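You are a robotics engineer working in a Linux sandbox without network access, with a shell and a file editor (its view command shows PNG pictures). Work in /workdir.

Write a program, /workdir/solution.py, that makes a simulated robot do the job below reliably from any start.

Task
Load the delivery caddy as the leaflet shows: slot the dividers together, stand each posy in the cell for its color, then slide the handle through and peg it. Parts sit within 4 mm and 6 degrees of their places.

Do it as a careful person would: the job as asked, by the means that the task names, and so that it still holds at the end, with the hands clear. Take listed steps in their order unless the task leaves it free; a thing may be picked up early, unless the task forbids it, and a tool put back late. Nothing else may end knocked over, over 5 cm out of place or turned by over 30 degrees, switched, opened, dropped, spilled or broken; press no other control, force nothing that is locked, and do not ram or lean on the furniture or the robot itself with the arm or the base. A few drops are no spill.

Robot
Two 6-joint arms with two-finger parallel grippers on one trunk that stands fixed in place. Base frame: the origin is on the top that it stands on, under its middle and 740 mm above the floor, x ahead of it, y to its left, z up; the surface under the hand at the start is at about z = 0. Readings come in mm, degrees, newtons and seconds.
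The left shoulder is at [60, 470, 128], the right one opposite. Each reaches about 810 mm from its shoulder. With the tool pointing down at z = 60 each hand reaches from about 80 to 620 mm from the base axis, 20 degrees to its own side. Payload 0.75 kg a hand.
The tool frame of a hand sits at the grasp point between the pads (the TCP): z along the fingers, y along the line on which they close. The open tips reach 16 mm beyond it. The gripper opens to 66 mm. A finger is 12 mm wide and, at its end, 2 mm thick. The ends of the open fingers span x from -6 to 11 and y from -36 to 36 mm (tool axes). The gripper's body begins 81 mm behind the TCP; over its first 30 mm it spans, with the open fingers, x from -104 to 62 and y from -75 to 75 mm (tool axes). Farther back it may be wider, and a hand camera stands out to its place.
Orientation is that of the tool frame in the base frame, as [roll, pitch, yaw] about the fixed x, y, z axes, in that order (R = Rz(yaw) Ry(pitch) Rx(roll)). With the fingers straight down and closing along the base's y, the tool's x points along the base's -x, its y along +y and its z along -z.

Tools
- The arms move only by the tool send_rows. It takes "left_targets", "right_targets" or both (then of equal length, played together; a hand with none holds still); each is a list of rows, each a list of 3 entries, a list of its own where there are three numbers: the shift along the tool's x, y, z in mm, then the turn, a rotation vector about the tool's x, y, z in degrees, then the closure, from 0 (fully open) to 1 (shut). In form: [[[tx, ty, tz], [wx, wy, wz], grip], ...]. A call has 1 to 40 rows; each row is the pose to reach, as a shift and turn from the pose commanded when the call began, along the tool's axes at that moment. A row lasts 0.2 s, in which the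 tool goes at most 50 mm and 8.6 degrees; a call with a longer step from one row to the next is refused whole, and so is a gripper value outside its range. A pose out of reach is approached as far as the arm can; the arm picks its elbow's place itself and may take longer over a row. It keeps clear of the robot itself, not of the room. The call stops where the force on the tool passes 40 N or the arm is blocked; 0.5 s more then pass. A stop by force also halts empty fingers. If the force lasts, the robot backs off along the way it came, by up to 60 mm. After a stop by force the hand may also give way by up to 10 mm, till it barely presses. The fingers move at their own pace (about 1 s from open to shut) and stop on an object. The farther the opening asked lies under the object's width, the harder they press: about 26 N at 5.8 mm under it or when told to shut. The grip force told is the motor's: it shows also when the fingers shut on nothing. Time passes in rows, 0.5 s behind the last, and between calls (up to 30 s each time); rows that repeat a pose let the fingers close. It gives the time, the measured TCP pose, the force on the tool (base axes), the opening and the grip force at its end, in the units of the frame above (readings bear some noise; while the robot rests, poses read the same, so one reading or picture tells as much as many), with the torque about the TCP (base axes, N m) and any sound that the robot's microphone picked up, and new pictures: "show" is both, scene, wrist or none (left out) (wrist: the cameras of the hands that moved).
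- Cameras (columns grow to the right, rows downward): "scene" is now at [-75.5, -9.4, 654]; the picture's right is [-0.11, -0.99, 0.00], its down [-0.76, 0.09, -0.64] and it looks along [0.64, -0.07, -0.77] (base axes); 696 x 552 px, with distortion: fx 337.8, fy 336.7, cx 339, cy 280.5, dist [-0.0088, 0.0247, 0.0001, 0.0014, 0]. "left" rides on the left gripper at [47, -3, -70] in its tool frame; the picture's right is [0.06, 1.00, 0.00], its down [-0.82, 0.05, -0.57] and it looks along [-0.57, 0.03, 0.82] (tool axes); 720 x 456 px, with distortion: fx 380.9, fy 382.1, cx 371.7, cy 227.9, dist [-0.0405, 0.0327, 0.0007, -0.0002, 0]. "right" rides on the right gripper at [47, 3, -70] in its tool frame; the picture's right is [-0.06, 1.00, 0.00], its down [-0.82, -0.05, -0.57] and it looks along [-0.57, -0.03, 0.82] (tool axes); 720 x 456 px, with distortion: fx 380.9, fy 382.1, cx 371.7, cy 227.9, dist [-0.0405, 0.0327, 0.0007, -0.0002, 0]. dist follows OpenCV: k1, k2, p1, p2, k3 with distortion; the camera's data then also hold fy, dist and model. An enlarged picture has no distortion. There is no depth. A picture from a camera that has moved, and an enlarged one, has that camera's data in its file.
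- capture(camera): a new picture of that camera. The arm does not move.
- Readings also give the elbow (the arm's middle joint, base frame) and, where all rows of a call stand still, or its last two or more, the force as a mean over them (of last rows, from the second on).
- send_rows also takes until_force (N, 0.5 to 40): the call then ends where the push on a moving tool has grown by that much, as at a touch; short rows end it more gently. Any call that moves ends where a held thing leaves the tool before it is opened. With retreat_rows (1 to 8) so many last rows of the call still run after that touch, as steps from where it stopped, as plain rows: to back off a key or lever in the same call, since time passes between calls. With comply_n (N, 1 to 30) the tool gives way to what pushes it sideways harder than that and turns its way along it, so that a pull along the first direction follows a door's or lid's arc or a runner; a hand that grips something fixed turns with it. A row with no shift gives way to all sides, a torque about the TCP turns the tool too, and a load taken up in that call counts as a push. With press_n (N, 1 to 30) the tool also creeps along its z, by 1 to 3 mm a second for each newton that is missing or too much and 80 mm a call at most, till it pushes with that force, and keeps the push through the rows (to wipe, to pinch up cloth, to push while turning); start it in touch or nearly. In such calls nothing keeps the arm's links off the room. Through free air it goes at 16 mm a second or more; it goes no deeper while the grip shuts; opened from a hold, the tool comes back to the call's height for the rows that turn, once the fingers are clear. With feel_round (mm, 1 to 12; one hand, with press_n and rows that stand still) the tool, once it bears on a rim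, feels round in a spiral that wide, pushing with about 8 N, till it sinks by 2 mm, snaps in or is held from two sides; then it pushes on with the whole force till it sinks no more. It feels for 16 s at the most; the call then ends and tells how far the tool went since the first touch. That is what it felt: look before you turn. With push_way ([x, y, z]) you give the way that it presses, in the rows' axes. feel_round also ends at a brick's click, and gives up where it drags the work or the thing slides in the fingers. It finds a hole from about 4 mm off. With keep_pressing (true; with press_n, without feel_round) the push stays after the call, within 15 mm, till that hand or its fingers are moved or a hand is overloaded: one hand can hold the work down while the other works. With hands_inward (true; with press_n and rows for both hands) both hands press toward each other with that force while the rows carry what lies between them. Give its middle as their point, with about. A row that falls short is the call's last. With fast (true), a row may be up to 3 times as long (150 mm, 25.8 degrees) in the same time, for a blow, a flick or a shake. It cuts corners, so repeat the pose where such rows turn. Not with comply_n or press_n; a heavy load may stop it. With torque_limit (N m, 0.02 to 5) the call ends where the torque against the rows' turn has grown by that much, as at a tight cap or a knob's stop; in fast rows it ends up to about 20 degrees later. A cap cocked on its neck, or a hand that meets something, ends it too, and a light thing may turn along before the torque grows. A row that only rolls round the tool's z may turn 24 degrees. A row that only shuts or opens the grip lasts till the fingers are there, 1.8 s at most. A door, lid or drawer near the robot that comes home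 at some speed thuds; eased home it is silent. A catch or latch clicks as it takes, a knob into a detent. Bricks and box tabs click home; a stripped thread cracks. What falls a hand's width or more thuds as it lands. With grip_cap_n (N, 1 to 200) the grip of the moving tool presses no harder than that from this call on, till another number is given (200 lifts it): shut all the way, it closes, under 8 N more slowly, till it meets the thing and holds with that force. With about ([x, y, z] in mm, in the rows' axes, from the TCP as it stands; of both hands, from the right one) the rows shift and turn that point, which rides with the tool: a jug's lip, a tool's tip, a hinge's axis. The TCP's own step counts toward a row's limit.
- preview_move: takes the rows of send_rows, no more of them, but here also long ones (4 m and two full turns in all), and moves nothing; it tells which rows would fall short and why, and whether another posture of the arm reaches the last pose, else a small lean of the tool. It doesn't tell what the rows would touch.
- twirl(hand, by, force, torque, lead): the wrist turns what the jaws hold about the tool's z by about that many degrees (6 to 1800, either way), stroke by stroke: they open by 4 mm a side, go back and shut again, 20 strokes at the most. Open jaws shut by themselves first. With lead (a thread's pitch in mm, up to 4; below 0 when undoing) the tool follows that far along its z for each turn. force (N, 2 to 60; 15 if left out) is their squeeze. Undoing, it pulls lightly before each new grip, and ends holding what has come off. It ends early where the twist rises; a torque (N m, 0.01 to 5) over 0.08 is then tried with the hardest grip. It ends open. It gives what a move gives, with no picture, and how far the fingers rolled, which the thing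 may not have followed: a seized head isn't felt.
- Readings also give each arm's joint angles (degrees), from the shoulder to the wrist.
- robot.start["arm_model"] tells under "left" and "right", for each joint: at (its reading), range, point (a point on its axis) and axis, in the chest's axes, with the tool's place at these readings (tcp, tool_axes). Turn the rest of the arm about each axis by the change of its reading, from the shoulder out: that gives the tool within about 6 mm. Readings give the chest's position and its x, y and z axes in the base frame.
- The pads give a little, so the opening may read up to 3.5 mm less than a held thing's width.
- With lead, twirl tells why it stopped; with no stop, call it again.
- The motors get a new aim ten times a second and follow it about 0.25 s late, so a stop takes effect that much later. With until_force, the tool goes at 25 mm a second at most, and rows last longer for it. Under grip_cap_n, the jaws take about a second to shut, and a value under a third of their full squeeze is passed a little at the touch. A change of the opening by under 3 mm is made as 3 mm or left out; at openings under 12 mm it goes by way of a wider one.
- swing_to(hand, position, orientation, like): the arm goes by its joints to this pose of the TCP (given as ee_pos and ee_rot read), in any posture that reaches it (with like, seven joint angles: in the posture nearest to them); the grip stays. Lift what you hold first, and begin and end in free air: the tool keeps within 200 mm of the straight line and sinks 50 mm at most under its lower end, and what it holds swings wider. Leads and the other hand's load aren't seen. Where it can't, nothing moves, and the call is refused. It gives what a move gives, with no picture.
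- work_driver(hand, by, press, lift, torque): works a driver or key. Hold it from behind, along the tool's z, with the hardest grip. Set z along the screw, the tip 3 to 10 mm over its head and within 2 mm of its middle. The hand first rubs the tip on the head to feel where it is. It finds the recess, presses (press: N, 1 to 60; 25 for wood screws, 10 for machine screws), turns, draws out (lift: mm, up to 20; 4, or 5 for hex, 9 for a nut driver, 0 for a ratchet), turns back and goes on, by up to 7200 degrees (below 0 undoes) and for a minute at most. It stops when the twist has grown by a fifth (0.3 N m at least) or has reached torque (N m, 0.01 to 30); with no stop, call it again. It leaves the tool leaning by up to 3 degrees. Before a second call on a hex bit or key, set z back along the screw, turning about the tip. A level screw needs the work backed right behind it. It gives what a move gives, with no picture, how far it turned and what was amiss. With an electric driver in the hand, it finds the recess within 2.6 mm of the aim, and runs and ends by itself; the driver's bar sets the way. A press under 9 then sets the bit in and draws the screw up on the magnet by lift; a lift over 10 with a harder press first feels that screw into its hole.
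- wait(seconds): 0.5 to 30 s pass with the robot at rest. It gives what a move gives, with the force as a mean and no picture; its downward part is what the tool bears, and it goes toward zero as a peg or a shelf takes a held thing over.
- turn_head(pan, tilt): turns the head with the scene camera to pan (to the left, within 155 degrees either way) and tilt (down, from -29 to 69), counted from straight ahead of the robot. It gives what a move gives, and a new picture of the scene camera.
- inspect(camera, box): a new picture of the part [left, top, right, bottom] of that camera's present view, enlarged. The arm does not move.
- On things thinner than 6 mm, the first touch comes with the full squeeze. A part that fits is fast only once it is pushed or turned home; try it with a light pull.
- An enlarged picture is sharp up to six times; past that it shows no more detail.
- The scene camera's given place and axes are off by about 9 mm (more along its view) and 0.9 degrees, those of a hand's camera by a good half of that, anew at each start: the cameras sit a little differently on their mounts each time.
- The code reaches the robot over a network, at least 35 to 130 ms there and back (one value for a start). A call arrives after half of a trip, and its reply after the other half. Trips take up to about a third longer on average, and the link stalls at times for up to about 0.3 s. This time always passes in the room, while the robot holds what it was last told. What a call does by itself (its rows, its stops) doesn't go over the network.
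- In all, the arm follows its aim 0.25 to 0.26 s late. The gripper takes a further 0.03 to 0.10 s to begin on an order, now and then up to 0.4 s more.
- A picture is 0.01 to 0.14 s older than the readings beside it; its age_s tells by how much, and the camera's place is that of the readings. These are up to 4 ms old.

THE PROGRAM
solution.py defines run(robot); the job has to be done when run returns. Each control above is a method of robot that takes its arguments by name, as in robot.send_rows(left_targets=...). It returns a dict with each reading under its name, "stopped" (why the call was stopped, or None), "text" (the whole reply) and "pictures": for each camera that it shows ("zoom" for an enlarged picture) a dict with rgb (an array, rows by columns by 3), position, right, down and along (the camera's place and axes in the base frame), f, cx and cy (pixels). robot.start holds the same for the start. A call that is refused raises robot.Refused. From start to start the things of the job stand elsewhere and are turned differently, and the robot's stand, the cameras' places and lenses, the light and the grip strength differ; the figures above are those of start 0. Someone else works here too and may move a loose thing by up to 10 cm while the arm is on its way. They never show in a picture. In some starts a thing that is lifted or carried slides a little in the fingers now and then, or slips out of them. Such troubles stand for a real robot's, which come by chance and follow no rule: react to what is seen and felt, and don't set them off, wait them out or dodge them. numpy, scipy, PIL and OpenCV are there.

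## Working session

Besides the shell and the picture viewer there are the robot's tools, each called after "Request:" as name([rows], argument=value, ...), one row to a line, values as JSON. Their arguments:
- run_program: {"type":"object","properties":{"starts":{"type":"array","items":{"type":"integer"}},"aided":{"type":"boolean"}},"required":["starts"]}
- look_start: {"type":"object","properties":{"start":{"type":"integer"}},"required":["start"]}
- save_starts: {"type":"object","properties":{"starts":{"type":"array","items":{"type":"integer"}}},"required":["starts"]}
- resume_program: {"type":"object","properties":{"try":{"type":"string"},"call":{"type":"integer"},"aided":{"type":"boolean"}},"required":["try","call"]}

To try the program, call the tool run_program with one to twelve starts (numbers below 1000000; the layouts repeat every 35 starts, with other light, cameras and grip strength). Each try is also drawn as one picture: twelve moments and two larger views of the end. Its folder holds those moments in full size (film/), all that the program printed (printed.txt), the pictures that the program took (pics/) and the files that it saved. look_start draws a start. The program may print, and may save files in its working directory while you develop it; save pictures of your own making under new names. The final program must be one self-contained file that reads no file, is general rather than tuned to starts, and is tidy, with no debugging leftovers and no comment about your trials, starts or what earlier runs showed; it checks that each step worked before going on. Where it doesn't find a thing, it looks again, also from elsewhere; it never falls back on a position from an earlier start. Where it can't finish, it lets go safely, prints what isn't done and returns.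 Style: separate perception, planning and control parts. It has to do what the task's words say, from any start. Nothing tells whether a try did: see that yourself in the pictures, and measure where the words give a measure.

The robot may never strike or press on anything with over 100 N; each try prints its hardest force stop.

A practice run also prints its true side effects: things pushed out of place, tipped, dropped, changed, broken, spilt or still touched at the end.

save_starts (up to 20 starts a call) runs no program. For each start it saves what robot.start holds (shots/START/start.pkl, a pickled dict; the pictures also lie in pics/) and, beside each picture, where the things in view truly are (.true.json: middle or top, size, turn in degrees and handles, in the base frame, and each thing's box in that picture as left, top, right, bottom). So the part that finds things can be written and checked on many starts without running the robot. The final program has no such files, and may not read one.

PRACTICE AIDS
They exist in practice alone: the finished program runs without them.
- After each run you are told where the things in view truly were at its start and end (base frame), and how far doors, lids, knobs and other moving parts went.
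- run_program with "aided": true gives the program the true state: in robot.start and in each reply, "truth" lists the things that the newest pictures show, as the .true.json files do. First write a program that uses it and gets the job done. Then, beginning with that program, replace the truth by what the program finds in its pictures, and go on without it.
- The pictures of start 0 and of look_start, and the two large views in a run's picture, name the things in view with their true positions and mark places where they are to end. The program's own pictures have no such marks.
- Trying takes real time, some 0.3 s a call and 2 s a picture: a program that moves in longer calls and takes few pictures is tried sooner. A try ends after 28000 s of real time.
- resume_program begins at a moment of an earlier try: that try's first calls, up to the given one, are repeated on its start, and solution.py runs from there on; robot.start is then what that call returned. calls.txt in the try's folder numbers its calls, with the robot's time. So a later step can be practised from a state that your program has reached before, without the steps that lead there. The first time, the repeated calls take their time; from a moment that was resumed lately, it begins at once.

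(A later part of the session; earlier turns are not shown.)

Request:
run_program(starts=[2019,2020,2021,2022,2023,2024,2025,2026,2027,2028,2029,2030])

```text
start 2019: the program ran to its end; ended at 748 s after 538 calls; force stops 0; side effects: none; picture: runs/038_start2019/film.png
truly, at the start (base frame, mm): delivery caddy middle [334.0, 1.0, 87.0], turned -110.0 degrees; long divider middle [370.0, 303.0, 28.0], turned -7.0 degrees; short divider middle [291.0, 276.0, 28.0], turned -7.0 degrees; short divider middle [440.0, 258.0, 28.0], turned -7.0 degrees; short divider middle [361.0, 231.0, 28.0], turned -7.0 degrees; table posy middle [536.0, -314.0, 62.0], turned -17.0 degrees; table posy middle [31.0, -259.0, 62.0], turned 107.0 degrees; table posy middle [268.0, -291.0, 62.0], turned 1.0 degrees; table posy middle [158.0, -249.0, 62.0], turned 32.0 degrees; table posy middle [256.0, -386.0, 62.0], turned 4.0 degrees; table posy middle [412.0, -336.0, 62.0], turned 27.0 degrees; table posy middle [391.0, -234.0, 62.0], turned 16.0 degrees; table posy middle [107.0, -26.0, 62.0], turned 36.0 degrees; handle bar middle [175.0, 1.0, 9.0], turned -88.0 degrees; handle peg middle [88.0, 128.0, 8.0], turned -126.0 degrees; handle peg middle [275.0, 351.0, 8.0], turned 146.0 degrees
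truly, at the end (base frame, mm): delivery caddy middle [335.0, 0.0, 87.0], turned -111.0 degrees; long divider middle [335.0, 0.0, 32.0], turned -111.0 degrees; short divider middle [313.0, -59.0, 32.0], turned -21.0 degrees; short divider middle [358.0, 60.0, 32.0], turned -21.0 degrees; short divider middle [335.0, 1.0, 32.0], turned -20.0 degrees; table posy middle [338.0, 100.0, 72.0], turned 43.0 degrees; table posy middle [316.0, 40.0, 72.0], turned -124.0 degrees; table posy middle [295.0, -18.0, 72.0], turned 11.0 degrees; table posy middle [399.0, 77.0, 72.0], turned 91.0 degrees; table posy middle [273.0, -78.0, 72.0], turned -127.0 degrees; table posy middle [375.0, 21.0, 72.0], turned 45.0 degrees; table posy middle [355.0, -40.0, 72.0], turned 16.0 degrees; table posy middle [331.0, -100.0, 72.0], turned 57.0 degrees; handle bar middle [335.0, -1.0, 151.0], turned -111.0 degrees; handle peg middle [387.0, 135.0, 157.0], turned 174.0 degrees; handle peg middle [283.0, -137.0, 157.0], turned 144.0 degrees
The caddy is loaded.

start 2020: the program ran to its end; ended at 746 s after 541 calls; force stops 0; side effects: none; picture: runs/038_start2020/film.png
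truly, at the start (base frame, mm): delivery caddy middle [336.0, 51.0, 87.0], turned -85.0 degrees; long divider middle [431.0, 373.0, 28.0], turned -14.0 degrees; short divider middle [350.0, 357.0, 28.0], turned -14.0 degrees; short divider middle [495.0, 320.0, 28.0], turned -14.0 degrees; short divider middle [413.0, 303.0, 28.0], turned -14.0 degrees; table posy middle [96.0, -272.0, 62.0], turned 27.0 degrees; table posy middle [312.0, -151.0, 62.0], turned -115.0 degrees; table posy middle [619.0, -297.0, 62.0], turned -30.0 degrees; table posy middle [213.0, -287.0, 62.0], turned -78.0 degrees; table posy middle [120.0, -171.0, 62.0], turned -50.0 degrees; table posy middle [454.0, -288.0, 62.0], turned -86.0 degrees; table posy middle [466.0, -197.0, 62.0], turned -9.0 degrees; table posy middle [334.0, -325.0, 62.0], turned -82.0 degrees; handle bar middle [220.0, 30.0, 9.0], turned -90.0 degrees; handle peg middle [176.0, 44.0, 8.0], turned 87.0 degrees; handle peg middle [86.0, 228.0, 8.0], turned 3.0 degrees
truly, at the end (base frame, mm): delivery caddy middle [336.0, 51.0, 87.0], turned -85.0 degrees; long divider middle [336.0, 51.0, 32.0], turned -85.0 degrees; short divider middle [330.0, 114.0, 32.0], turned 5.0 degrees; short divider middle [336.0, 51.0, 32.0], turned 5.0 degrees; short divider middle [341.0, -13.0, 32.0], turned 5.0 degrees; table posy middle [297.0, 142.0, 72.0], turned 103.0 degrees; table posy middle [371.0, 23.0, 72.0], turned -107.0 degrees; table posy middle [375.0, -39.0, 72.0], turned -54.0 degrees; table posy middle [314.0, -46.0, 72.0], turned -82.0 degrees; table posy middle [359.0, 149.0, 72.0], turned -121.0 degrees; table posy middle [365.0, 85.0, 72.0], turned -49.0 degrees; table posy middle [302.0, 79.0, 72.0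], turned 20.0 degrees; table posy middle [309.0, 17.0, 72.0], turned -46.0 degrees; handle bar middle [337.0, 50.0, 151.0], turned -85.0 degrees; handle peg middle [349.0, -95.0, 157.0], turned -175.0 degrees; handle peg middle [324.0, 195.0, 157.0], turned 5.0 degrees
The caddy is loaded.

start 2021: the program ran to its end; ended at 780 s after 547 calls; force stops 0; side effects: none; picture: runs/038_start2021/film.png
truly, at the start (base frame, mm): delivery caddy middle [345.0, 30.0, 87.0], turned -90.0 degrees; long divider middle [388.0, 340.0, 28.0], turned 0.0 degrees; short divider middle [313.0, 305.0, 28.0], turned 0.0 degrees; short divider middle [463.0, 304.0, 28.0], turned 0.0 degrees; short divider middle [388.0, 268.0, 28.0], turned 0.0 degrees; table posy middle [451.0, -296.0, 62.0], turned 118.0 degrees; table posy middle [473.0, 14.0, 62.0], turned -104.0 degrees; table posy middle [262.0, -225.0, 62.0], turned 167.0 degrees; table posy middle [101.0, -211.0, 62.0], turned -92.0 degrees; table posy middle [348.0, -308.0, 62.0], turned -157.0 degrees; table posy middle [433.0, -213.0, 62.0], turned 179.0 degrees; table posy middle [470.0, -84.0, 62.0], turned -33.0 degrees; table posy middle [199.0, -350.0, 62.0], turned 14.0 degrees; handle bar middle [146.0, 29.0, 9.0], turned -116.0 degrees; handle peg middle [299.0, 398.0, 8.0], turned 24.0 degrees; handle peg middle [437.0, 399.0, 8.0], turned -58.0 degrees
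truly, at the end (base frame, mm): delivery caddy middle [346.0, 30.0, 87.0], turned -90.0 degrees; long divider middle [345.0, 30.0, 32.0], turned -90.0 degrees; short divider middle [345.0, -34.0, 32.0], turned 0.0 degrees; short divider middle [346.0, 93.0, 32.0], turned 0.0 degrees; short divider middle [345.0, 29.0, 32.0], turned 0.0 degrees; table posy middle [315.0, 124.0, 72.0], turned -172.0 degrees; table posy middle [315.0, 62.0, 72.0], turned -165.0 degrees; table posy middle [377.0, -64.0, 72.0], turned 148.0 degrees; table posy middle [313.0, -65.0, 72.0], turned -73.0 degrees; table posy middle [378.0, 124.0, 72.0], turned -147.0 degrees; table posy middle [378.0, 61.0, 72.0], turned -142.0 degrees; table posy middle [377.0, -1.0, 72.0], turned -103.0 degrees; table posy middle [315.0, -1.0, 72.0], turned 64.0 degrees; handle bar middle [346.0, 29.0, 151.0], turned -90.0 degrees; handle peg middle [347.0, 174.0, 157.0], turned 15.0 degrees; handle peg middle [345.0, -116.0, 157.0], turned -164.0 degrees
The caddy is loaded.

start 2022: the program ran to its end; ended at 756 s after 550 calls; force stops 0; side effects: none; picture: runs/038_start2022/film.png
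truly, at the start (base frame, mm): delivery caddy middle [345.0, 30.0, 87.0], turned -90.0 degrees; long divider middle [422.0, 355.0, 28.0], turned 0.0 degrees; short divider middle [347.0, 318.0, 28.0], turned 0.0 degrees; short divider middle [497.0, 319.0, 28.0], turned 0.0 degrees; short divider middle [422.0, 283.0, 28.0], turned 0.0 degrees; table posy middle [395.0, -199.0, 62.0], turned -70.0 degrees; table posy middle [290.0, -272.0, 62.0], turned 0.0 degrees; table posy middle [527.0, -421.0, 62.0], turned -177.0 degrees; table posy middle [127.0, -76.0, 62.0], turned 167.0 degrees; table posy middle [291.0, -186.0, 62.0], turned -26.0 degrees; table posy middle [178.0, -187.0, 62.0], turned 74.0 degrees; table posy middle [468.0, -108.0, 62.0], turned 153.0 degrees; table posy middle [191.0, -295.0, 62.0], turned 134.0 degrees; handle bar middle [235.0, 51.0, 9.0], turned -87.0 degrees; handle peg middle [296.0, 203.0, 8.0], turned -117.0 degrees; handle peg middle [150.0, 63.0, 8.0], turned 35.0 degrees
truly, at the end (base frame, mm): delivery caddy middle [345.0, 30.0, 87.0], turned -90.0 degrees; long divider middle [345.0, 30.0, 32.0], turned -90.0 degrees; short divider middle [344.0, -34.0, 32.0], turned 0.0 degrees; short divider middle [345.0, 93.0, 32.0], turned 0.0 degrees; short divider middle [344.0, 30.0, 32.0], turned 0.0 degrees; table posy middle [314.0, 123.0, 72.0], turned -80.0 degrees; table posy middle [377.0, -1.0, 72.0], turned 21.0 degrees; table posy middle [313.0, -1.0, 72.0], turned -98.0 degrees; table posy middle [377.0, 125.0, 72.0], turned -172.0 degrees; table posy middle [314.0, -65.0, 72.0], turned -47.0 degrees; table posy middle [377.0, 62.0, 72.0], turned 104.0 degrees; table posy middle [313.0, 61.0, 72.0], turned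 134.0 degrees; table posy middle [376.0, -64.0, 72.0], turned 124.0 degrees; handle bar middle [345.0, 29.0, 151.0], turned -90.0 degrees; handle peg middle [344.0, -116.0, 157.0], turned -168.0 degrees; handle peg middle [346.0, 175.0, 157.0], turned 0.0 degrees
The caddy is loaded.

start 2023: the program ran to its end; ended at 862 s after 683 calls; force stops 0; side effects: none; picture: runs/038_start2023/film.png
truly, at the start (base frame, mm): delivery caddy middle [336.0, -19.0, 87.0], turned -89.0 degrees; long divider middle [400.0, 281.0, 28.0], turned 0.0 degrees; short divider middle [325.0, 245.0, 28.0], turned 0.0 degrees; short divider middle [475.0, 245.0, 28.0], turned 0.0 degrees; short divider middle [400.0, 209.0, 28.0], turned 0.0 degrees; table posy middle [406.0, -217.0, 62.0], turned -79.0 degrees; table posy middle [425.0, -367.0, 62.0], turned 167.0 degrees; table posy middle [570.0, -350.0, 62.0], turned -157.0 degrees; table posy middle [138.0, -138.0, 62.0], turned -53.0 degrees; table posy middle [334.0, -369.0, 62.0], turned 77.0 degrees; table posy middle [485.0, -260.0, 62.0], turned -90.0 degrees; table posy middle [463.0, -35.0, 62.0], turned -102.0 degrees; table posy middle [133.0, -291.0, 62.0], turned -84.0 degrees; handle bar middle [223.0, -70.0, 9.0], turned 95.0 degrees; handle peg middle [170.0, 150.0, 8.0], turned 47.0 degrees; handle peg middle [456.0, 341.0, 8.0], turned 45.0 degrees
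truly, at the end (base frame, mm): delivery caddy middle [339.0, -15.0, 87.0], turned -87.0 degrees; long divider middle [339.0, -15.0, 32.0], turned -87.0 degrees; short divider middle [342.0, -78.0, 32.0], turned 3.0 degrees; short divider middle [336.0, 49.0, 32.0], turned 3.0 degrees; short divider middle [339.0, -15.0, 32.0], turned 3.0 degrees; table posy middle [368.0, 18.0, 72.0], turned -66.0 degrees; table posy middle [372.0, -45.0, 72.0], turned 160.0 degrees; table posy middle [375.0, -107.0, 72.0], turned 95.0 degrees; table posy middle [366.0, 82.0, 72.0], turned -59.0 degrees; table posy middle [312.0, -112.0, 72.0], turned 77.0 degrees; table posy middle [304.0, 78.0, 72.0], turned -24.0 degrees; table posy middle [306.0, 15.0, 72.0], turned 1.0 degrees; table posy middle [309.0, -48.0, 72.0], turned -62.0 degrees; handle bar middle [340.0, -16.0, 151.0], turned 93.0 degrees; handle peg middle [332.0, 129.0, 157.0], turned -4.0 degrees; handle peg middle [347.0, -161.0, 157.0], turned 156.0 degrees
Setback: the bar does not go in.
Setback: the bar does not go in.
The caddy is loaded.

start 2024: the program ran to its end; ended at 773 s after 556 calls; force stops 0; side effects: none; picture: runs/038_start2024/film.png
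truly, at the start (base frame, mm): delivery caddy middle [367.0, 70.0, 87.0], turned 86.0 degrees; long divider middle [400.0, 331.0, 28.0], turned 0.0 degrees; short divider middle [325.0, 295.0, 28.0], turned 0.0 degrees; short divider middle [475.0, 295.0, 28.0], turned 0.0 degrees; short divider middle [400.0, 259.0, 28.0], turned 0.0 degrees; table posy middle [155.0, -174.0, 62.0], turned -166.0 degrees; table posy middle [289.0, -203.0, 62.0], turned -73.0 degrees; table posy middle [601.0, -300.0, 62.0], turned -37.0 degrees; table posy middle [203.0, -318.0, 62.0], turned 106.0 degrees; table posy middle [116.0, -56.0, 62.0], turned -8.0 degrees; table posy middle [380.0, -125.0, 62.0], turned -134.0 degrees; table posy middle [469.0, -307.0, 62.0], turned -170.0 degrees; table posy middle [397.0, -241.0, 62.0], turned 91.0 degrees; handle bar middle [204.0, 64.0, 9.0], turned -86.0 degrees; handle peg middle [116.0, 42.0, 8.0], turned -167.0 degrees; handle peg middle [332.0, 401.0, 8.0], turned 132.0 degrees
truly, at the end (base frame, mm): delivery caddy middle [367.0, 70.0, 87.0], turned 86.0 degrees; long divider middle [367.0, 70.0, 32.0], turned 86.0 degrees; short divider middle [362.0, 7.0, 32.0], turned -4.0 degrees; short divider middle [367.0, 70.0, 32.0], turned -5.0 degrees; short divider middle [371.0, 133.0, 32.0], turned -4.0 degrees; table posy middle [400.0, 99.0, 72.0], turned -140.0 degrees; table posy middle [398.0, 37.0, 72.0], turned -38.0 degrees; table posy middle [393.0, -27.0, 72.0], turned -12.0 degrees; table posy middle [328.0, -21.0, 72.0], turned 91.0 degrees; table posy middle [405.0, 162.0, 72.0], turned -3.0 degrees; table posy middle [343.0, 167.0, 72.0], turned -98.0 degrees; table posy middle [338.0, 104.0, 72.0], turned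 146.0 degrees; table posy middle [334.0, 42.0, 72.0], turned 117.0 degrees; handle bar middle [368.0, 70.0, 151.0], turned -94.0 degrees; handle peg middle [357.0, -75.0, 157.0], turned 173.0 degrees; handle peg middle [378.0, 215.0, 157.0], turned -4.0 degrees
The caddy is loaded.

start 2025: the program ran to its end; ended at 791 s after 561 calls; force stops 0; side effects: none; picture: runs/038_start2025/film.png
truly, at the start (base frame, mm): delivery caddy middle [376.0, 69.0, 87.0], turned -71.0 degrees; long divider middle [400.0, 331.0, 28.0], turned 0.0 degrees; short divider middle [325.0, 295.0, 28.0], turned 0.0 degrees; short divider middle [475.0, 295.0, 28.0], turned 0.0 degrees; short divider middle [400.0, 259.0, 28.0], turned 0.0 degrees; table posy middle [143.0, -330.0, 62.0], turned -123.0 degrees; table posy middle [160.0, -101.0, 62.0], turned 96.0 degrees; table posy middle [246.0, -356.0, 62.0], turned 88.0 degrees; table posy middle [210.0, -191.0, 62.0], turned 155.0 degrees; table posy middle [424.0, -201.0, 62.0], turned 60.0 degrees; table posy middle [551.0, -270.0, 62.0], turned 152.0 degrees; table posy middle [409.0, -285.0, 62.0], turned -67.0 degrees; table posy middle [310.0, -164.0, 62.0], turned 158.0 degrees; handle bar middle [228.0, 34.0, 9.0], turned -87.0 degrees; handle peg middle [186.0, 194.0, 8.0], turned 119.0 degrees; handle peg middle [479.0, 393.0, 8.0], turned -46.0 degrees
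truly, at the end (base frame, mm): delivery caddy middle [376.0, 69.0, 87.0], turned -71.0 degrees; long divider middle [376.0, 68.0, 32.0], turned -71.0 degrees; short divider middle [396.0, 8.0, 32.0], turned 19.0 degrees; short divider middle [376.0, 69.0, 32.0], turned 19.0 degrees; short divider middle [355.0, 129.0, 32.0], turned 19.0 degrees; table posy middle [394.0, 108.0, 72.0], turned -41.0 degrees; table posy middle [417.0, 49.0, 72.0], turned 103.0 degrees; table posy middle [354.0, 30.0, 72.0], turned 155.0 degrees; table posy middle [375.0, 167.0, 72.0], turned 112.0 degrees; table posy middle [375.0, -31.0, 72.0], turned 48.0 degrees; table posy middle [316.0, 146.0, 72.0], turned -117.0 degrees; table posy middle [336.0, 88.0, 72.0], turned -19.0 degrees; table posy middle [436.0, -11.0, 72.0], turned 166.0 degrees; handle bar middle [375.0, 68.0, 151.0], turned -71.0 degrees; handle peg middle [421.0, -69.0, 157.0], turned 164.0 degrees; handle peg middle [327.0, 205.0, 157.0], turned 4.0 degrees
Setback: the bar slipped out of the right hand.
The caddy is loaded.

start 2026: the program ran to its end; ended at 818 s after 567 calls; force stops 0; side effects: none; picture: runs/038_start2026/film.png
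truly, at the start (base frame, mm): delivery caddy middle [351.0, 44.0, 87.0], turned -90.0 degrees; long divider middle [412.0, 343.0, 28.0], turned 2.0 degrees; short divider middle [338.0, 304.0, 28.0], turned 2.0 degrees; short divider middle [488.0, 309.0, 28.0], turned 2.0 degrees; short divider middle [415.0, 271.0, 28.0], turned 2.0 degrees; table posy middle [583.0, -265.0, 62.0], turned 105.0 degrees; table posy middle [166.0, -163.0, 62.0], turned -91.0 degrees; table posy middle [366.0, -259.0, 62.0], turned -16.0 degrees; table posy middle [137.0, 184.0, 62.0], turned 1.0 degrees; table posy middle [433.0, -178.0, 62.0], turned 110.0 degrees; table posy middle [489.0, -328.0, 62.0], turned 14.0 degrees; table posy middle [165.0, 101.0, 62.0], turned -55.0 degrees; table posy middle [241.0, -340.0, 62.0], turned -178.0 degrees; handle bar middle [234.0, -67.0, 9.0], turned -89.0 degrees; handle peg middle [366.0, 404.0, 8.0], turned -96.0 degrees; handle peg middle [481.0, 202.0, 8.0], turned 152.0 degrees
truly, at the end (base frame, mm): delivery caddy middle [351.0, 44.0, 87.0], turned -90.0 degrees; long divider middle [351.0, 44.0, 32.0], turned -90.0 degrees; short divider middle [350.0, -20.0, 32.0], turned 0.0 degrees; short divider middle [351.0, 108.0, 32.0], turned 0.0 degrees; short divider middle [351.0, 45.0, 32.0], turned 0.0 degrees; table posy middle [320.0, 139.0, 72.0], turned -179.0 degrees; table posy middle [317.0, 77.0, 72.0], turned -70.0 degrees; table posy middle [382.0, -50.0, 72.0], turned -36.0 degrees; table posy middle [382.0, 139.0, 72.0], turned 36.0 degrees; table posy middle [318.0, -50.0, 72.0], turned 61.0 degrees; table posy middle [382.0, 76.0, 72.0], turned 94.0 degrees; table posy middle [382.0, 12.0, 72.0], turned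 -46.0 degrees; table posy middle [319.0, 13.0, 72.0], turned -137.0 degrees; handle bar middle [351.0, 43.0, 151.0], turned -90.0 degrees; handle peg middle [350.0, 188.0, 157.0], turned -1.0 degrees; handle peg middle [352.0, -102.0, 157.0], turned -166.0 degrees
The caddy is loaded.

start 2027: the program ran to its end; ended at 821 s after 571 calls; force stops 0; side effects: none; picture: runs/038_start2027/film.png
truly, at the start (base frame, mm): delivery caddy middle [333.0, -54.0, 87.0], turned -94.0 degrees; long divider middle [467.0, 298.0, 28.0], turned -3.0 degrees; short divider middle [390.0, 266.0, 28.0], turned -3.0 degrees; short divider middle [540.0, 259.0, 28.0], turned -3.0 degrees; short divider middle [463.0, 226.0, 28.0], turned -3.0 degrees; table posy middle [447.0, -364.0, 62.0], turned -52.0 degrees; table posy middle [112.0, -88.0, 62.0], turned 116.0 degrees; table posy middle [598.0, -385.0, 62.0], turned -136.0 degrees; table posy middle [76.0, -222.0, 62.0], turned 158.0 degrees; table posy middle [176.0, -379.0, 62.0], turned -148.0 degrees; table posy middle [439.0, -282.0, 62.0], turned -97.0 degrees; table posy middle [465.0, -178.0, 62.0], turned -82.0 degrees; table posy middle [323.0, -273.0, 62.0], turned 111.0 degrees; handle bar middle [220.0, 163.0, 9.0], turned 1.0 degrees; handle peg middle [244.0, 323.0, 8.0], turned -160.0 degrees; handle peg middle [184.0, 51.0, 8.0], turned -166.0 degrees
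truly, at the end (base frame, mm): delivery caddy middle [333.0, -54.0, 87.0], turned -94.0 degrees; long divider middle [333.0, -54.0, 32.0], turned -94.0 degrees; short divider middle [329.0, -118.0, 32.0], turned 176.0 degrees; short divider middle [338.0, 9.0, 32.0], turned -4.0 degrees; short divider middle [333.0, -54.0, 32.0], turned -4.0 degrees; table posy middle [308.0, 42.0, 72.0], turned 68.0 degrees; table posy middle [363.0, -88.0, 72.0], turned 112.0 degrees; table posy middle [356.0, -151.0, 72.0], turned -157.0 degrees; table posy middle [371.0, 38.0, 72.0], turned 103.0 degrees; table posy middle [295.0, -147.0, 72.0], turned -119.0 degrees; table posy middle [366.0, -25.0, 72.0], turned -100.0 degrees; table posy middle [304.0, -20.0, 72.0], turned -128.0 degrees; table posy middle [300.0, -83.0, 72.0], turned 127.0 degrees; handle bar middle [333.0, -55.0, 151.0], turned -94.0 degrees; handle peg middle [322.0, -199.0, 157.0], turned -139.0 degrees; handle peg middle [343.0, 90.0, 157.0], turned -5.0 degrees
The caddy is loaded.

start 2028: the program ran to its end; ended at 927 s after 618 calls; force stops 0; side effects: none; picture: runs/038_start2028/film.png
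truly, at the start (base frame, mm): delivery caddy middle [352.0, 148.0, 87.0], turned 105.0 degrees; long divider middle [400.0, 431.0, 28.0], turned 0.0 degrees; short divider middle [325.0, 395.0, 28.0], turned 0.0 degrees; short divider middle [475.0, 395.0, 28.0], turned 0.0 degrees; short divider middle [400.0, 359.0, 28.0], turned 0.0 degrees; table posy middle [101.0, -55.0, 62.0], turned -62.0 degrees; table posy middle [196.0, -103.0, 62.0], turned 98.0 degrees; table posy middle [550.0, -200.0, 62.0], turned 143.0 degrees; table posy middle [97.0, 148.0, 62.0], turned 142.0 degrees; table posy middle [335.0, -163.0, 62.0], turned -106.0 degrees; table posy middle [429.0, -165.0, 62.0], turned -85.0 degrees; table posy middle [385.0, -73.0, 62.0], turned -59.0 degrees; table posy middle [119.0, -260.0, 62.0], turned -169.0 degrees; handle bar middle [202.0, 154.0, 9.0], turned -91.0 degrees; handle peg middle [285.0, 478.0, 8.0], turned -142.0 degrees; handle peg middle [234.0, 485.0, 8.0], turned 15.0 degrees
truly, at the end (base frame, mm): delivery caddy middle [352.0, 148.0, 87.0], turned 105.0 degrees; long divider middle [352.0, 148.0, 32.0], turned -76.0 degrees; short divider middle [352.0, 148.0, 32.0], turned 14.0 degrees; short divider middle [367.0, 87.0, 32.0], turned 15.0 degrees; short divider middle [336.0, 210.0, 32.0], turned -165.0 degrees; table posy middle [373.0, 186.0, 72.0], turned 94.0 degrees; table posy middle [390.0, 123.0, 72.0], turned 163.0 degrees; table posy middle [329.0, 110.0, 72.0], turned 168.0 degrees; table posy middle [359.0, 246.0, 72.0], turned -153.0 degrees; table posy middle [345.0, 50.0, 72.0], turned -83.0 degrees; table posy middle [297.0, 232.0, 72.0], turned -80.0 degrees; table posy middle [312.0, 170.0,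 72.0], turned -14.0 degrees; table posy middle [405.0, 65.0, 72.0], turned 166.0 degrees; handle bar middle [352.0, 148.0, 151.0], turned -76.0 degrees; handle peg middle [316.0, 289.0, 157.0], turned 4.0 degrees; handle peg middle [388.0, 8.0, 157.0], turned -151.0 degrees
Setback: the peg is not where it was expected.
Setback: the peg is not where it was expected.
The caddy is loaded.

start 2029: the program ran to its end; ended at 772 s after 553 calls; force stops 0; side effects: none; picture: runs/038_start2029/film.png
truly, at the start (base frame, mm): delivery caddy middle [343.0, 62.0, 87.0], turned -87.0 degrees; long divider middle [391.0, 344.0, 28.0], turned -5.0 degrees; short divider middle [313.0, 315.0, 28.0], turned -5.0 degrees; short divider middle [463.0, 302.0, 28.0], turned -5.0 degrees; short divider middle [385.0, 273.0, 28.0], turned -5.0 degrees; table posy middle [446.0, -284.0, 62.0], turned 42.0 degrees; table posy middle [432.0, -198.0, 62.0], turned 108.0 degrees; table posy middle [586.0, -313.0, 62.0], turned -106.0 degrees; table posy middle [113.0, 26.0, 62.0], turned -61.0 degrees; table posy middle [118.0, -233.0, 62.0], turned -5.0 degrees; table posy middle [475.0, -103.0, 62.0], turned 18.0 degrees; table posy middle [211.0, -232.0, 62.0], turned -61.0 degrees; table posy middle [306.0, -256.0, 62.0], turned -57.0 degrees; handle bar middle [176.0, 42.0, 9.0], turned -91.0 degrees; handle peg middle [218.0, 415.0, 8.0], turned 100.0 degrees; handle peg middle [140.0, 269.0, 8.0], turned 149.0 degrees
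truly, at the end (base frame, mm): delivery caddy middle [343.0, 63.0, 87.0], turned -87.0 degrees; long divider middle [342.0, 63.0, 32.0], turned -87.0 degrees; short divider middle [340.0, 126.0, 32.0], turned 3.0 degrees; short divider middle [346.0, -1.0, 32.0], turned 3.0 degrees; short divider middle [342.0, 62.0, 32.0], turned 3.0 degrees; table posy middle [373.0, 96.0, 72.0], turned 73.0 degrees; table posy middle [308.0, 94.0, 72.0], turned 152.0 degrees; table posy middle [378.0, -29.0, 72.0], turned -123.0 degrees; table posy middle [369.0, 159.0, 72.0], turned 52.0 degrees; table posy middle [317.0, -35.0, 72.0], turned 31.0 degrees; table posy middle [306.0, 156.0, 72.0], turned 161.0 degrees; table posy middle [376.0, 31.0, 72.0], turned 2.0 degrees; table posy middle [313.0, 31.0, 72.0], turned -23.0 degrees; handle bar middle [343.0, 62.0, 151.0], turned -87.0 degrees; handle peg middle [336.0, 207.0, 157.0], turned 3.0 degrees; handle peg middle [350.0, -83.0, 157.0], turned 138.0 degrees
The caddy is loaded.

start 2030: the program ran to its end; ended at 1437 s after 757 calls; force stops 0; side effects: none; picture: runs/038_start2030/film.png
truly, at the start (base frame, mm): delivery caddy middle [317.0, 45.0, 87.0], turned -90.0 degrees; long divider middle [400.0, 331.0, 28.0], turned 0.0 degrees; short divider middle [325.0, 295.0, 28.0], turned 0.0 degrees; short divider middle [475.0, 295.0, 28.0], turned 0.0 degrees; short divider middle [400.0, 259.0, 28.0], turned 0.0 degrees; table posy middle [411.0, -278.0, 62.0], turned -80.0 degrees; table posy middle [241.0, -205.0, 62.0], turned 4.0 degrees; table posy middle [553.0, -358.0, 62.0], turned -85.0 degrees; table posy middle [103.0, -316.0, 62.0], turned -115.0 degrees; table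 posy middle [132.0, -151.0, 62.0], turned 69.0 degrees; table posy middle [310.0, -325.0, 62.0], turned 14.0 degrees; table posy middle [358.0, -179.0, 62.0], turned -118.0 degrees; table posy middle [223.0, -335.0, 62.0], turned -60.0 degrees; handle bar middle [200.0, 26.0, 9.0], turned -88.0 degrees; handle peg middle [263.0, 382.0, 8.0], turned 175.0 degrees; handle peg middle [457.0, 159.0, 8.0], turned 30.0 degrees
truly, at the end (base frame, mm): delivery caddy middle [317.0, 45.0, 87.0], turned -90.0 degrees; long divider middle [317.0, 45.0, 32.0], turned -90.0 degrees; short divider middle [317.0, -19.0, 32.0], turned 0.0 degrees; short divider middle [317.0, 108.0, 32.0], turned 0.0 degrees; short divider middle [316.0, 45.0, 32.0], turned 0.0 degrees; table posy middle [285.0, 140.0, 72.0], turned -15.0 degrees; table posy middle [348.0, 14.0, 72.0], turned 55.0 degrees; table posy middle [347.0, -49.0, 72.0], turned -84.0 degrees; table posy middle [289.0, -52.0, 72.0], turned -129.0 degrees; table posy middle [349.0, 139.0, 72.0], turned 119.0 degrees; table posy middle [350.0, 76.0, 72.0], turned 35.0 degrees; table posy middle [286.0, 77.0, 72.0], turned -87.0 degrees; table posy middle [285.0, 13.0, 72.0], turned 11.0 degrees; handle bar middle [359.0, -505.0, 34.0], turned 160.0 degrees; handle peg middle [263.0, 382.0, 8.0], turned 175.0 degrees; handle peg middle [457.0, 159.0, 8.0], turned 30.0 degrees
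Setback: the handle gets no nearer to its place.
Setback: the bar slipped out of the right hand.
Setback: a part is nowhere to be seen.
Setback: a part is nowhere to be seen.
Setback: a part is nowhere to be seen.
Setback: a part is nowhere to be seen.
Setback: a part is nowhere to be seen.
Giving up: too many setbacks.
Not done: the handle, the left peg, the right peg
```

```bash
cd /workdir; python3 dev/meas.py <<'E'
2019 335 0 -111|335 0 -111|313 -59 -21 358 60 -21 335 1 -20|338 100 316 40 295 -18 399 77 273 -78 375 21 355 -40 331 -100|335 -1 -111|387 135 283 -137
2020 336 51 -85|336 51 -85|330 114 5 336 51 5 341 -13 5|297 142 371 23 375 -39 314 -46 359 149 365 85 302 79 309 17|337 50 -85|349 -95 324 195
2021 346 30 -90|345 30 -90|345 -34 0 346 93 0 345 29 0|315 124 315 62 377 -64 313 -65 378 124 378 61 377 -1 315 -1|346 29 -90|347 174 345 -116
2022 345 30 -90|345 30 -90|344 -34 0 345 93 0 344 30 0|314 123 377 -1 313 -1 377 125 314 -65 377 62 313 61 376 -64|345 29 -90|344 -116 346 175
2023 339 -15 -87|339 -15 -87|342 -78 3 336 49 3 339 -15 3|368 18 372 -45 375 -107 366 82 312 -112 304 78 306 15 309 -48|340 -16 93|332 129 347 -161
2024 367 70 86|367 70 86|362 7 -4 367 70 -5 371 133 -4|400 99 398 37 393 -27 328 -21 405 162 343 167 338 104 334 42|368 70 -94|357 -75 378 215
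2025 376 69 -71|376 68 -71|396 8 19 376 69 19 355 129 19|394 108 417 49 354 30 375 167 375 -31 316 146 336 88 436 -11|375 68 -71|421 -69 327 205
2026 351 44 -90|351 44 -90|350 -20 0 351 108 0 351 45 0|320 139 317 77 382 -50 382 139 318 -50 382 76 382 12 319 13|351 43 -90|350 188 352 -102
2027 333 -54 -94|333 -54 -94|329 -118 176 338 9 -4 333 -54 -4|308 42 363 -88 356 -151 371 38 295 -147 366 -25 304 -20 300 -83|333 -55 -94|322 -199 343 90
2028 352 148 105|352 148 -76|352 148 14 367 87 15 336 210 -165|373 186 390 123 329 110 359 246 345 50 297 232 312 170 405 65|352 148 -76|316 289 388 8
2029 343 63 -87|342 63 -87|340 126 3 346 -1 3 342 62 3|373 96 308 94 378 -29 369 159 317 -35 306 156 376 31 313 31|343 62 -87|336 207 350 -83
E
ls runs/038_start2030 runs/038_start2030/film; ls runs/038_start2030/pics | wc -l; cat dev/trace.py; ls dev
```

```text
2019 div 1.3 posy 3.0 bar 1.0 peg 1.3 turn 1 OK  bar x 0.9
2020 div 1.3 posy 1.6 bar 1.4 peg 1.6 turn 0 OK  bar x 1.1
2021 div 1.4 posy 1.6 bar 1.0 peg 2.2 turn 0 OK  bar x 1.0
2022 div 1.4 posy 1.6 bar 1.0 peg 1.4 turn 0 OK  bar x 1.0
2023 div 1.1 posy 1.4 bar 1.4 peg 1.9 turn 0 OK  bar x 1.1
2024 div 0.6 posy 1.9 bar 1.0 peg 1.0 turn 1 OK  bar x -0.1
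2025 div 1.5 posy 2.7 bar 1.4 peg 2.5 turn 0 OK  bar x 0.6
2026 div 1.4 posy 2.9 bar 1.0 peg 2.2 turn 0 OK  bar x 1.0
2027 div 1.2 posy 1.9 bar 1.0 peg 1.7 turn 0 OK  bar x 1.0
2028 div 1.3 posy 2.8 bar 0.0 peg 2.1 turn 1 OK  bar x 0.0
2029 div 1.4 posy 2.2 bar 1.0 peg 1.9 turn 0 OK  bar x 1.0
runs/038_start2030:
calls.txt
film
film.png
pics
printed.txt
solution.py

runs/038_start2030/film:
00_0s.png
01_74s.png
02_131s.png
03_200s.png
04_276s.png
05_387s.png
06_531s.png
07_613s.png
08_771s.png
09_964s.png
10_1205s.png
11_1437s.png
772
LOG=[]; TRUTHS=[]
def wrap(cls,name,before=None,after=None):
    f=getattr(cls,name)
    def g(self,*a,**k):
        b=before(self,*a,**k) if before else None
        r=f(self,*a,**k)
        if after: after(self,r,b,*a,**k)
        return r
    setattr(cls,name,g)
TR={'t':None,'calls':0,'pics':0}
def _call(self,r,b,name,**k):
    TR['calls']+=1; TR['pics']+=len(r.get('pictures') or {})
    if r.get('truth'): TR['t']=r['truth']; TRUTHS.append((TR['calls'],r.get('time_s'),r['truth'],[self.readings[h+'_ee_pos'] for h in HANDS]))
    if r.get('stopped') or 'out of reach' in r.get('text',''): print('   TEXT',r['text'][:400].replace('\n',' | '))
    if r.get('stopped') or r.get('sound') or 'sound' in r.get('text','') : print('   !! call',TR['calls'],name,r.get('stopped'),'|',[l for l in r['text'].split('\n') if 'sound' in l or 'heard' in l])
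wrap(Rig,'call',after=_call)
def true_of(thing): return ''
_find=Scene.find
FITS=[]; _locate=locate
def locate(*a,**k): FITS.append(_locate(*a,**k)); return FITS[-1]
def find(self,views,thing,spread,pivot=None,*a,**k):
    t0=time.time(); P=thing.pose
    FITS.clear()
    if not _find(self,views,thing,spread,pivot,*a,**k):
        if k.get('tries')!=[(1,0)]: print('   NOT FOUND',thing,[(round(float(f.quality),2),f.count) for f in FITS],'call',TR['calls'],'o',overlay(views,thing.shape,P,self.others(thing),'lost'),true_of(thing))
        return False
    f=next(f for f in FITS if f.pose is thing.pose)
    if thing.kind=='caddy': TR['cq']=min(TR.get('cq',(1,0)),(round(float(f.quality),2),f.count))
    pv=shift(P[:3,3]) if pivot is None else pivot; d=twist_of(inv(pv)@f.pose@inv(P)@pv)
    if thing.kind!='caddy' or norm(d)>1:
        print(f'   find {thing} q{f.quality:.2f} n{f.count} d',d.round(1),true_of(Thing(thing.kind,f.pose)),'o',overlay(views,thing.shape,f.pose,self.others(thing),thing.kind[:4]))
    return True
Scene.find=find
def _plan(self,r,t0,thing,ways,*a):
    m=r[1]; print(f'  plan {thing} {thing.position.round(0)} {r[0]:.1f}',type(m).__name__,m and m.arm.hand,f'lean {angle_between(m.grip[:3,2],-Z):.0f} at {m.grip[0,3]:.0f}' if isinstance(m,Pick) else '',f'({time.time()-t0:.1f}s) call',TR['calls'])
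wrap(Planner,'next_move',lambda *a:time.time(),_plan)
wrap(Arm,'set_opening',after=lambda s,r,b,o,**k:o==0 and say(s,'   grip'))
def _fb(self,path,*a,**k): return self.q,self.load.copy(),self.wander.copy()
wrap(Arm,'follow',_fb,lambda s,r,b,path,rest=0,learn=True:LOG.append((s.hand,*b,np.array(path),s.q,learn,str(s.held))))
def note(self,r,b,arm,stage,way):
    r=self.rig.readings; h=arm.hand
    print('   stage',twist_of(inv(self.scene.caddy.pose@stage.pose)@arm.held.pose).round(1),'F',r[h+'_wrist_force'],'o',r[h+'_opening'])
wrap(Job,'advance',after=note)
wrap(Arm,'wiggle',lambda s,p,w,r:print('   WIGGLE',s.held,r,'lag',round((p-s.pose)[:3,3]@w,1),'call',TR['calls']))
wrap(Job,'place',lambda s,st:print('==',st.name,'t',s.rig.readings['time_s'],'real',round(time.time()-TR['t0']),'call',TR['calls']))
wrap(Job,'recover',lambda s,thoroughly:print('   RECOVER',thoroughly,'call',TR['calls']))
wrap(Scene,'check_seat',after=lambda s,r,b,v,t,st:print('   seat',st.name,r,(inv(st.seat)@t.seat)[:3,3].round(1),'mid',(apply(inv(st.seat)@t.seat,(t.shape.low+t.shape.high)/2)-(t.shape.low+t.shape.high)/2).round(1),'tilt',round(angle_between(t.seat[:3,2],Z),1)))
wrap(Calibration,'add',after=lambda s,r,b,*a:len(s.sightings)==7 and print('calib',s.model.errors.round(1),norm(s.misfits(),axis=1).round(1)))
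def _upd(s,r,b,searches):
    for view in [x.view for x in searches]: TR['u']=TR.get('u',0)+1; TR['u']<40 and save_view(view,'pano.pkl' if TR['u']==1 else f"view{TR['u']}.pkl",truth=TR['t'])
    print('   update',TR['u'],'lost',[str(t) for t in s.kit if t.pose is None],'moved',[(str(t),t.position.round(0).tolist()) for t,p in zip(s.kit,b) if TR['u']>1 and t.pose is not None and (p is None or norm(p[:3,3]-t.position)>6)])
wrap(Scene,'seek',lambda s,*a,**k:[t.pose for t in s.kit],_upd)
def _state(s,*a):
    d=dict(kit=[(t.pose,t.seat,t.carrier and s.scene.kit.index(t.carrier)) for t in s.scene.kit],placed={k:s.scene.kit.index(t) for k,t in s.placed.items()},mount=s.rig.scene_mount,
      arms=[dict(errors=a.model.errors,cam=a.model.nominal_camera,held=a.held and s.scene.kit.index(a.held),**{k:getattr(a,k) for k in 'command closure load wander hold in_step'.split()}) for a in s.arms])
    STATES[TR['calls']]=d; pickle.dump((STATES,s.scene.clutter.field.astype(np.float16)),open('states.pkl','wb'))
STATES={}
_init=Job.__init__
def init(s,robot): _init(s,robot); TR['job']=s
Job.__init__=init
wrap(Planner,'next_move',lambda *a:TR.get('live') and _state(TR['job']))
wrap(Job,'recover',lambda s,thoroughly:_state(s))
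def restore(job,folder,call):
    S,field=pickle.load(open(f'/workdir/runs/{folder}/states.pkl','rb')); d=S[call]; sc=job.scene
    for t,(p,s,c) in zip(sc.kit,d['kit']): t.pose,t.seat,t.carrier=p,s,None if c is None else sc.kit[c]
    job.placed={k:sc.kit[i] for k,i in d['placed'].items()}; job.rig.scene_mount=d['mount']; sc.clutter.field=field.astype(float); sc.surveyed=True
    for a,e in zip(job.arms,d['arms']):
        e=dict(e); a.model.nominal_camera=e.pop('cam'); a.model.set_errors(e.pop('errors')); h=e.pop('held'); a.held=None if h is None else sc.kit[h]; a.__dict__.update(e)
_run=run
def run(robot):
    out=sys.stdout; sys.stdout=open('out.txt','w',buffering=1); TR['t0']=time.time(); TR['live']=1
    try: _run(robot)
    except Exception: traceback.print_exc(file=sys.stdout)
    pickle.dump(LOG,open('log.pkl','wb')); pickle.dump(TRUTHS,open('truths.pkl','wb')); print('done',TR['calls'],TR['pics'],round(time.time()-TR['t0']),TR.get('cq'))
    sys.stdout=out; L=open('out.txt').read().split('\n'); print(sum('Setback:' in l for l in L),'setbacks;',L[-3][:100],L[-2])
def truth_things(tr):
    cols=iter(FRONT_ROW+BACK_ROW)
    T=[Thing(KIND[t['name']],truth_pose(t),next(cols) if t['name']=='table posy' else None) for t in tr]
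    return T+[Thing('rack',T[1].pose@shift(0,-36,-6))]
__pycache__
_e.py
_t.py
a.png
build.py
c1.py
c2.py
c3.py
c4.py
c5.py
cache
cal.pkl
data.py
dbg.py
e1.py
e2.py
e3.py
e4.py
e5.py
ed.py
ev.py
f1.py
f2.py
f3.py
f4.py
f5.py
fin.py
g1.py
g2.py
h1.py
h2.py
h3.py
h4.py
h5.py
h6.py
h7.py
inj1.py
inj2.py
inj3.py
kin.py
m.png
m1.png
m1.txt
m2.txt
meas.py
mk.sh
mock.py
mont.py
mv.py
old_sol.py
p0.py
p1.py
p2.py
p3.py
p4.py
p5.py
p6.py
p7.py
p8.py
p9.py
q1.py
q2.py
q3.py
q4.py
q5.py
q6.py
q7.py
qs.py
r1.py
r2.py
r3.py
r4.py
s1.py
selfc.pkl
sol.py
src
summ.py
t1.py
t2.py
t3.py
tints.pkl
tr.py
trace.py
u1.py
u2.py
u3.py
u4.pkl
u4.py
u5.py
u6.py
u7.py
v1_clean.py
v2_clean.py
v3_clean.py
vis.py
x2.py
x3.py
x4.py
xlib.py
```

View /workdir/runs/038_start2030/film.png

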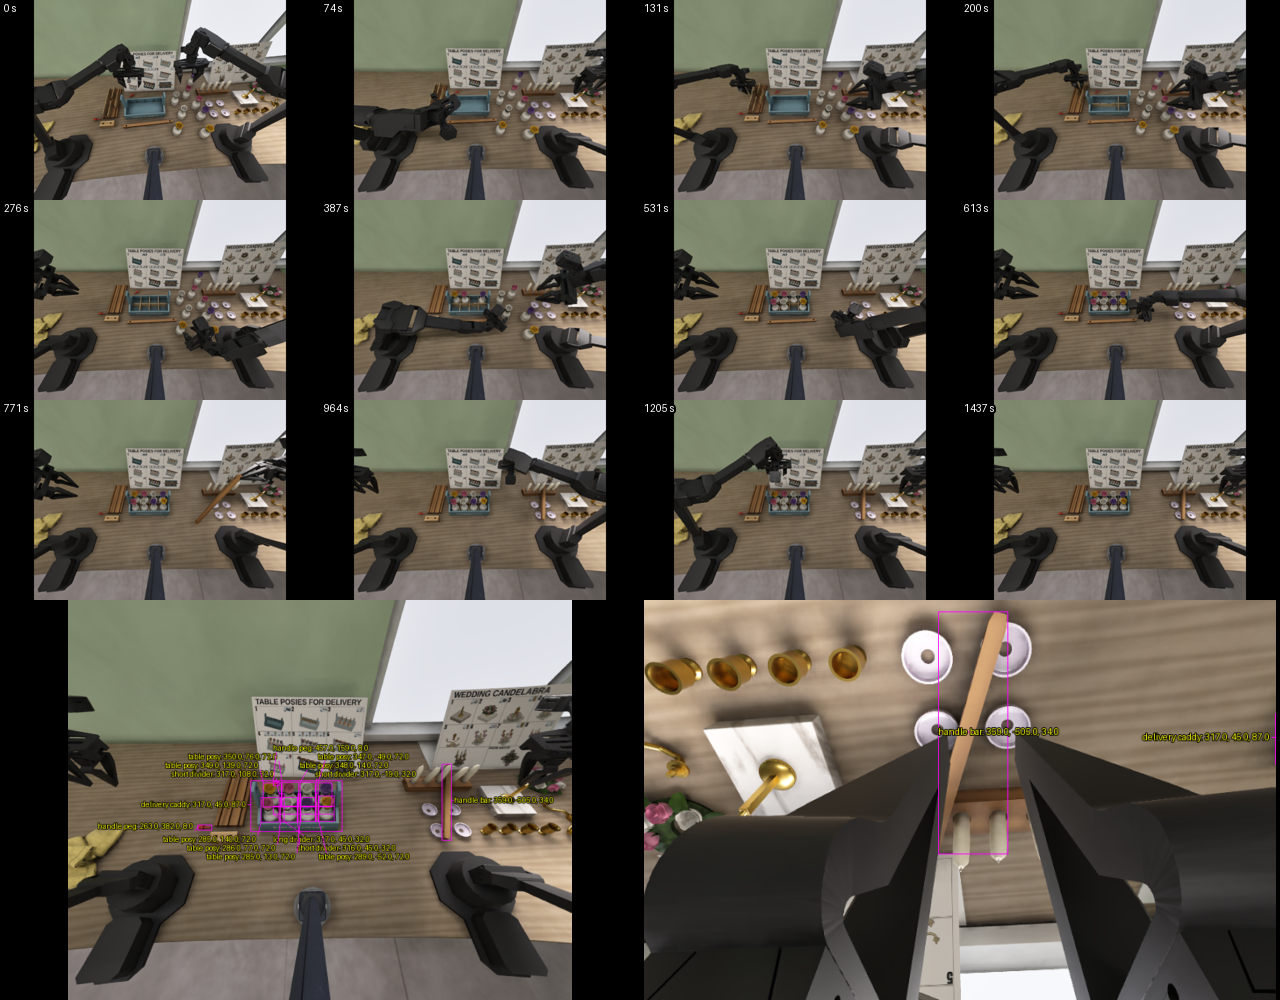

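```bash
cd /workdir; awk '$0 ~ /./' runs/038_start2030/calls.txt | sed -n '425,520p' | cut -c1-60 | paste - - - | column -t -s$'\t' | cut -c1-170; ls runs/038_start2030/pics | sed -n '520,620p' | grep png | tr '\n' ' '
```

```text
591_left.png 594_right.png 597_left.png 600_right.png 603_left.png 605_left.png 609_left.png 610_left.png 611_right.png 612_zoom.png 613_zoom.png 614_zoom.png 615_zoom.png 616_zoom.png 617_zoom.png 619_zoom.png 620_zoom.png 621_zoom.png 622_zoom.png 623_zoom.png 624_zoom.png 625_zoom.png 626_zoom.png 627_zoom.png 628_zoom.png 629_zoom.png 630_zoom.png 632_left.png 634_left.png 638_right.png 641_left.png 644_right.png 647_left.png 650_right.png 654_right.png 657_left.png 659_left.png 660_left.png 661_right.png 662_zoom.png 663_zoom.png 664_zoom.png 665_zoom.png 666_zoom.png 667_zoom.png 669_zoom.png 670_zoom.png 671_zoom.png 672_zoom.png 673_zoom.png 674_zoom.png 2:- Leaflet: long divider (notches up) -> 3 short (notch down) -> back row L->R yellow,pink,white,purple -> front row pink,white,purple,yellow -> bar (leaflet: from right) -> 2 pegsbash: column: command not found
```

```bash
cd /workdir; head -3 runs/038_start2030/calls.txt; sed -n '440,535p' runs/038_start2030/calls.txt | cut -c1-50 | tr -s ' ' | tr '\n' ';' | cut -c1-3500; echo; cat dev/dbg.py | head -50; cat dev/summ.py | head -20
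```

```text
1 0.8 s swing_to
2 4.0 s send_rows
3 4.8 s swing_to
440 627.9 s inspect;441 627.9 s inspect;442 628.1 s inspect;443 631.5 s send_rows;444 631.6 s inspect;445 631.6 s inspect;446 631.7 s inspect;447 635.1 s send_rows;448 635.1 s inspect;449 635.2 s inspect;450 635.2 s inspect;451 639.2 s send_rows;452 639.3 s inspect;453 639.4 s inspect;454 639.4 s inspect;455 649.0 s send_rows;456 655.1 s send_rows;457 655.1 s inspect;458 655.2 s inspect;459 655.3 s inspect;460 659.3 s send_rows;461 659.3 s inspect;462 659.4 s inspect;463 659.4 s inspect;464 669.6 s send_rows;465 675.4 s send_rows;466 675.4 s inspect;467 675.5 s inspect;468 675.5 s inspect;469 680.9 s send_rows;470 681.0 s inspect;471 681.0 s inspect;472 681.1 s inspect;473 691.7 s send_rows;474 693.9 s send_rows;475 693.9 s inspect;476 694.0 s inspect;477 694.0 s inspect;478 694.7 s capture;479 694.8 s capture;480 694.8 s inspect;481 694.9 s inspect;482 694.9 s inspect;483 695.0 s inspect;484 695.0 s inspect;485 695.1 s inspect;486 707.8 s send_rows;487 714.1 s send_rows;488 714.1 s inspect;489 714.2 s inspect;490 714.2 s inspect;491 725.1 s send_rows;492 730.2 s send_rows;493 730.3 s inspect;494 730.3 s inspect;495 730.4 s inspect;496 740.9 s send_rows;497 745.5 s send_rows;498 745.5 s inspect;499 745.6 s inspect;500 745.6 s inspect;501 756.3 s send_rows;502 759.2 s send_rows;503 759.3 s inspect;504 759.3 s inspect;505 759.4 s inspect;506 771.2 s send_rows;507 777.1 s send_rows;508 777.2 s inspect;509 777.2 s inspect;510 777.3 s inspect;511 788.5 s send_rows;512 789.6 s wait;513 791.0 s send_rows;514 792.7 s send_rows;515 792.8 s capture;516 792.8 s capture;517 792.9 s inspect;518 793.0 s inspect;519 793.0 s inspect;520 793.1 s inspect;521 793.1 s inspect;522 793.2 s inspect;523 800.8 s swing_to;524 804.7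 s send_rows;525 808.3 s send_rows;526 808.4 s inspect;527 808.4 s inspect;528 808.5 s inspect;529 808.5 s inspect;530 808.6 s inspect;531 808.7 s inspect;532 813.8 s inspect;533 813.9 s inspect;534 813.9 s inspect;535 814.0 s inspect;

import sys,pickle,time,traceback
np.set_printoptions(precision=2,suppress=True,linewidth=200)
_n=[0]
def overlay(views,shape,pose,others=(),tag=''):
    ims=[]
    for v in views:
        im=cv2.convertScaleAbs(v.rgb,alpha=min(2.5,115/v.rgb[v.blind==0].mean()) if (v.blind==0).any() else 1)[...,::-1].copy(); o=Outline(v,shape,pose,pose,others)
        im[cv2.morphologyEx(v.blind,cv2.MORPH_GRADIENT,np.ones((2,2)))>0]=(255,0,255)
        for p in np.rint(o.pixels).astype(int): im[p[1]:p[1]+2,p[0]:p[0]+2]=(0,255,0)
        ims.append(im)
    H=max(i.shape[0] for i in ims)
    _n[0]+=1; cv2.imwrite(f'o{_n[0]:03d}_{tag}.jpg',np.hstack([np.pad(i,((0,H-i.shape[0]),(0,0),(0,0))) for i in ims])); return _n[0]
KIND={'delivery caddy':'caddy','handle bar':'bar','handle peg':'peg','table posy':'posy','long divider':'long divider','short divider':'short divider'}
def truth_pose(t):
    k=KIND[t['name']]; yaw=t['yaw']; c=t['centre']
    if k=='caddy' and yaw>0: yaw-=180
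    if k=='peg': return flat_pose(c[0],c[1],yaw+90,8)@turn(Y*-90)@shift(0,0,3)
    return flat_pose(c[0],c[1],yaw,{'bar':9,'long divider':6,'short divider':6}.get(k,0))
def jmove(arm,pose):
    q0,q1=arm.q,arm.model.joints(pose); arm.travel([q0+np.outer(np.linspace(0,1,50),q1-q0)])
def say(a,t=''):
    r=a.rig.readings; h=a.hand; print(t,r['time_s'],h,a.pose[:3,3].round(1),'F',r[h+'_wrist_force'],'o',r[h+'_opening'],r[h+'_grasp_force'],r['stopped'] or '',r.get('sound',''))
def save_view(v,name,**k):
    pickle.dump(dict(png=cv2.imencode('.png',v.rgb)[1],blind=cv2.imencode('.png',v.blind)[1],pose=v.pose,told=v.told,focal=v.focal,centre=v.centre,dist=v.dist,**k),open(name,'wb'))
def load_view(name):
    d=pickle.load(open(name,'rb')); T=d['told']
    v=View(dict(rgb=cv2.imdecode(d['png'],-1),position=T[:3,3],right=T[:3,0],down=T[:3,1],along=T[:3,2],f=d['focal'][0],fy=d['focal'][1],cx=d['centre'][0]+.5,cy=d['centre'][1]+.5,dist=d['dist']),d['pose'])
    v.blind=cv2.imdecode(d['blind'],-1); return v,d
def angle_between(a, b):
    return np.degrees(np.arccos(np.clip(unit(a) @ unit(b), -1, 1)))


import json,pickle,numpy as np
for s in range(35):
    T={}
    for c in ['scene','left','right']:
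        for t in json.load(open(f'shots/{s}/pics/000_{c}.true.json'))['things']:
            T[(t['name'],tuple(t['centre']))]=t
    d=pickle.load(open(f'shots/{s}/start.pkl','rb'))
    print('==',s,'L',d['left_ee_pos'],'R',d['right_ee_pos'],'head',d['head pan, tilt'],d['pictures']['scene']['position'],d['pictures']['scene']['f'],d['pictures']['scene']['rgb'].shape,d['pictures']['left']['f'],d['pictures']['left']['rgb'].shape)
    for n in ['delivery caddy','long divider','short divider','handle bar','handle peg','table posy']:
        L=[t for t in T.values() if t['name']==n]
        print('  ',n,L[0]['size'] if L else None,' '.join(f"({t['centre'][0]:.0f},{t['centre'][1]:.0f},{t['centre'][2]:.0f}"+(f"|{t['yaw']:.0f})" if n!='table posy' else ')') for t in L))
```

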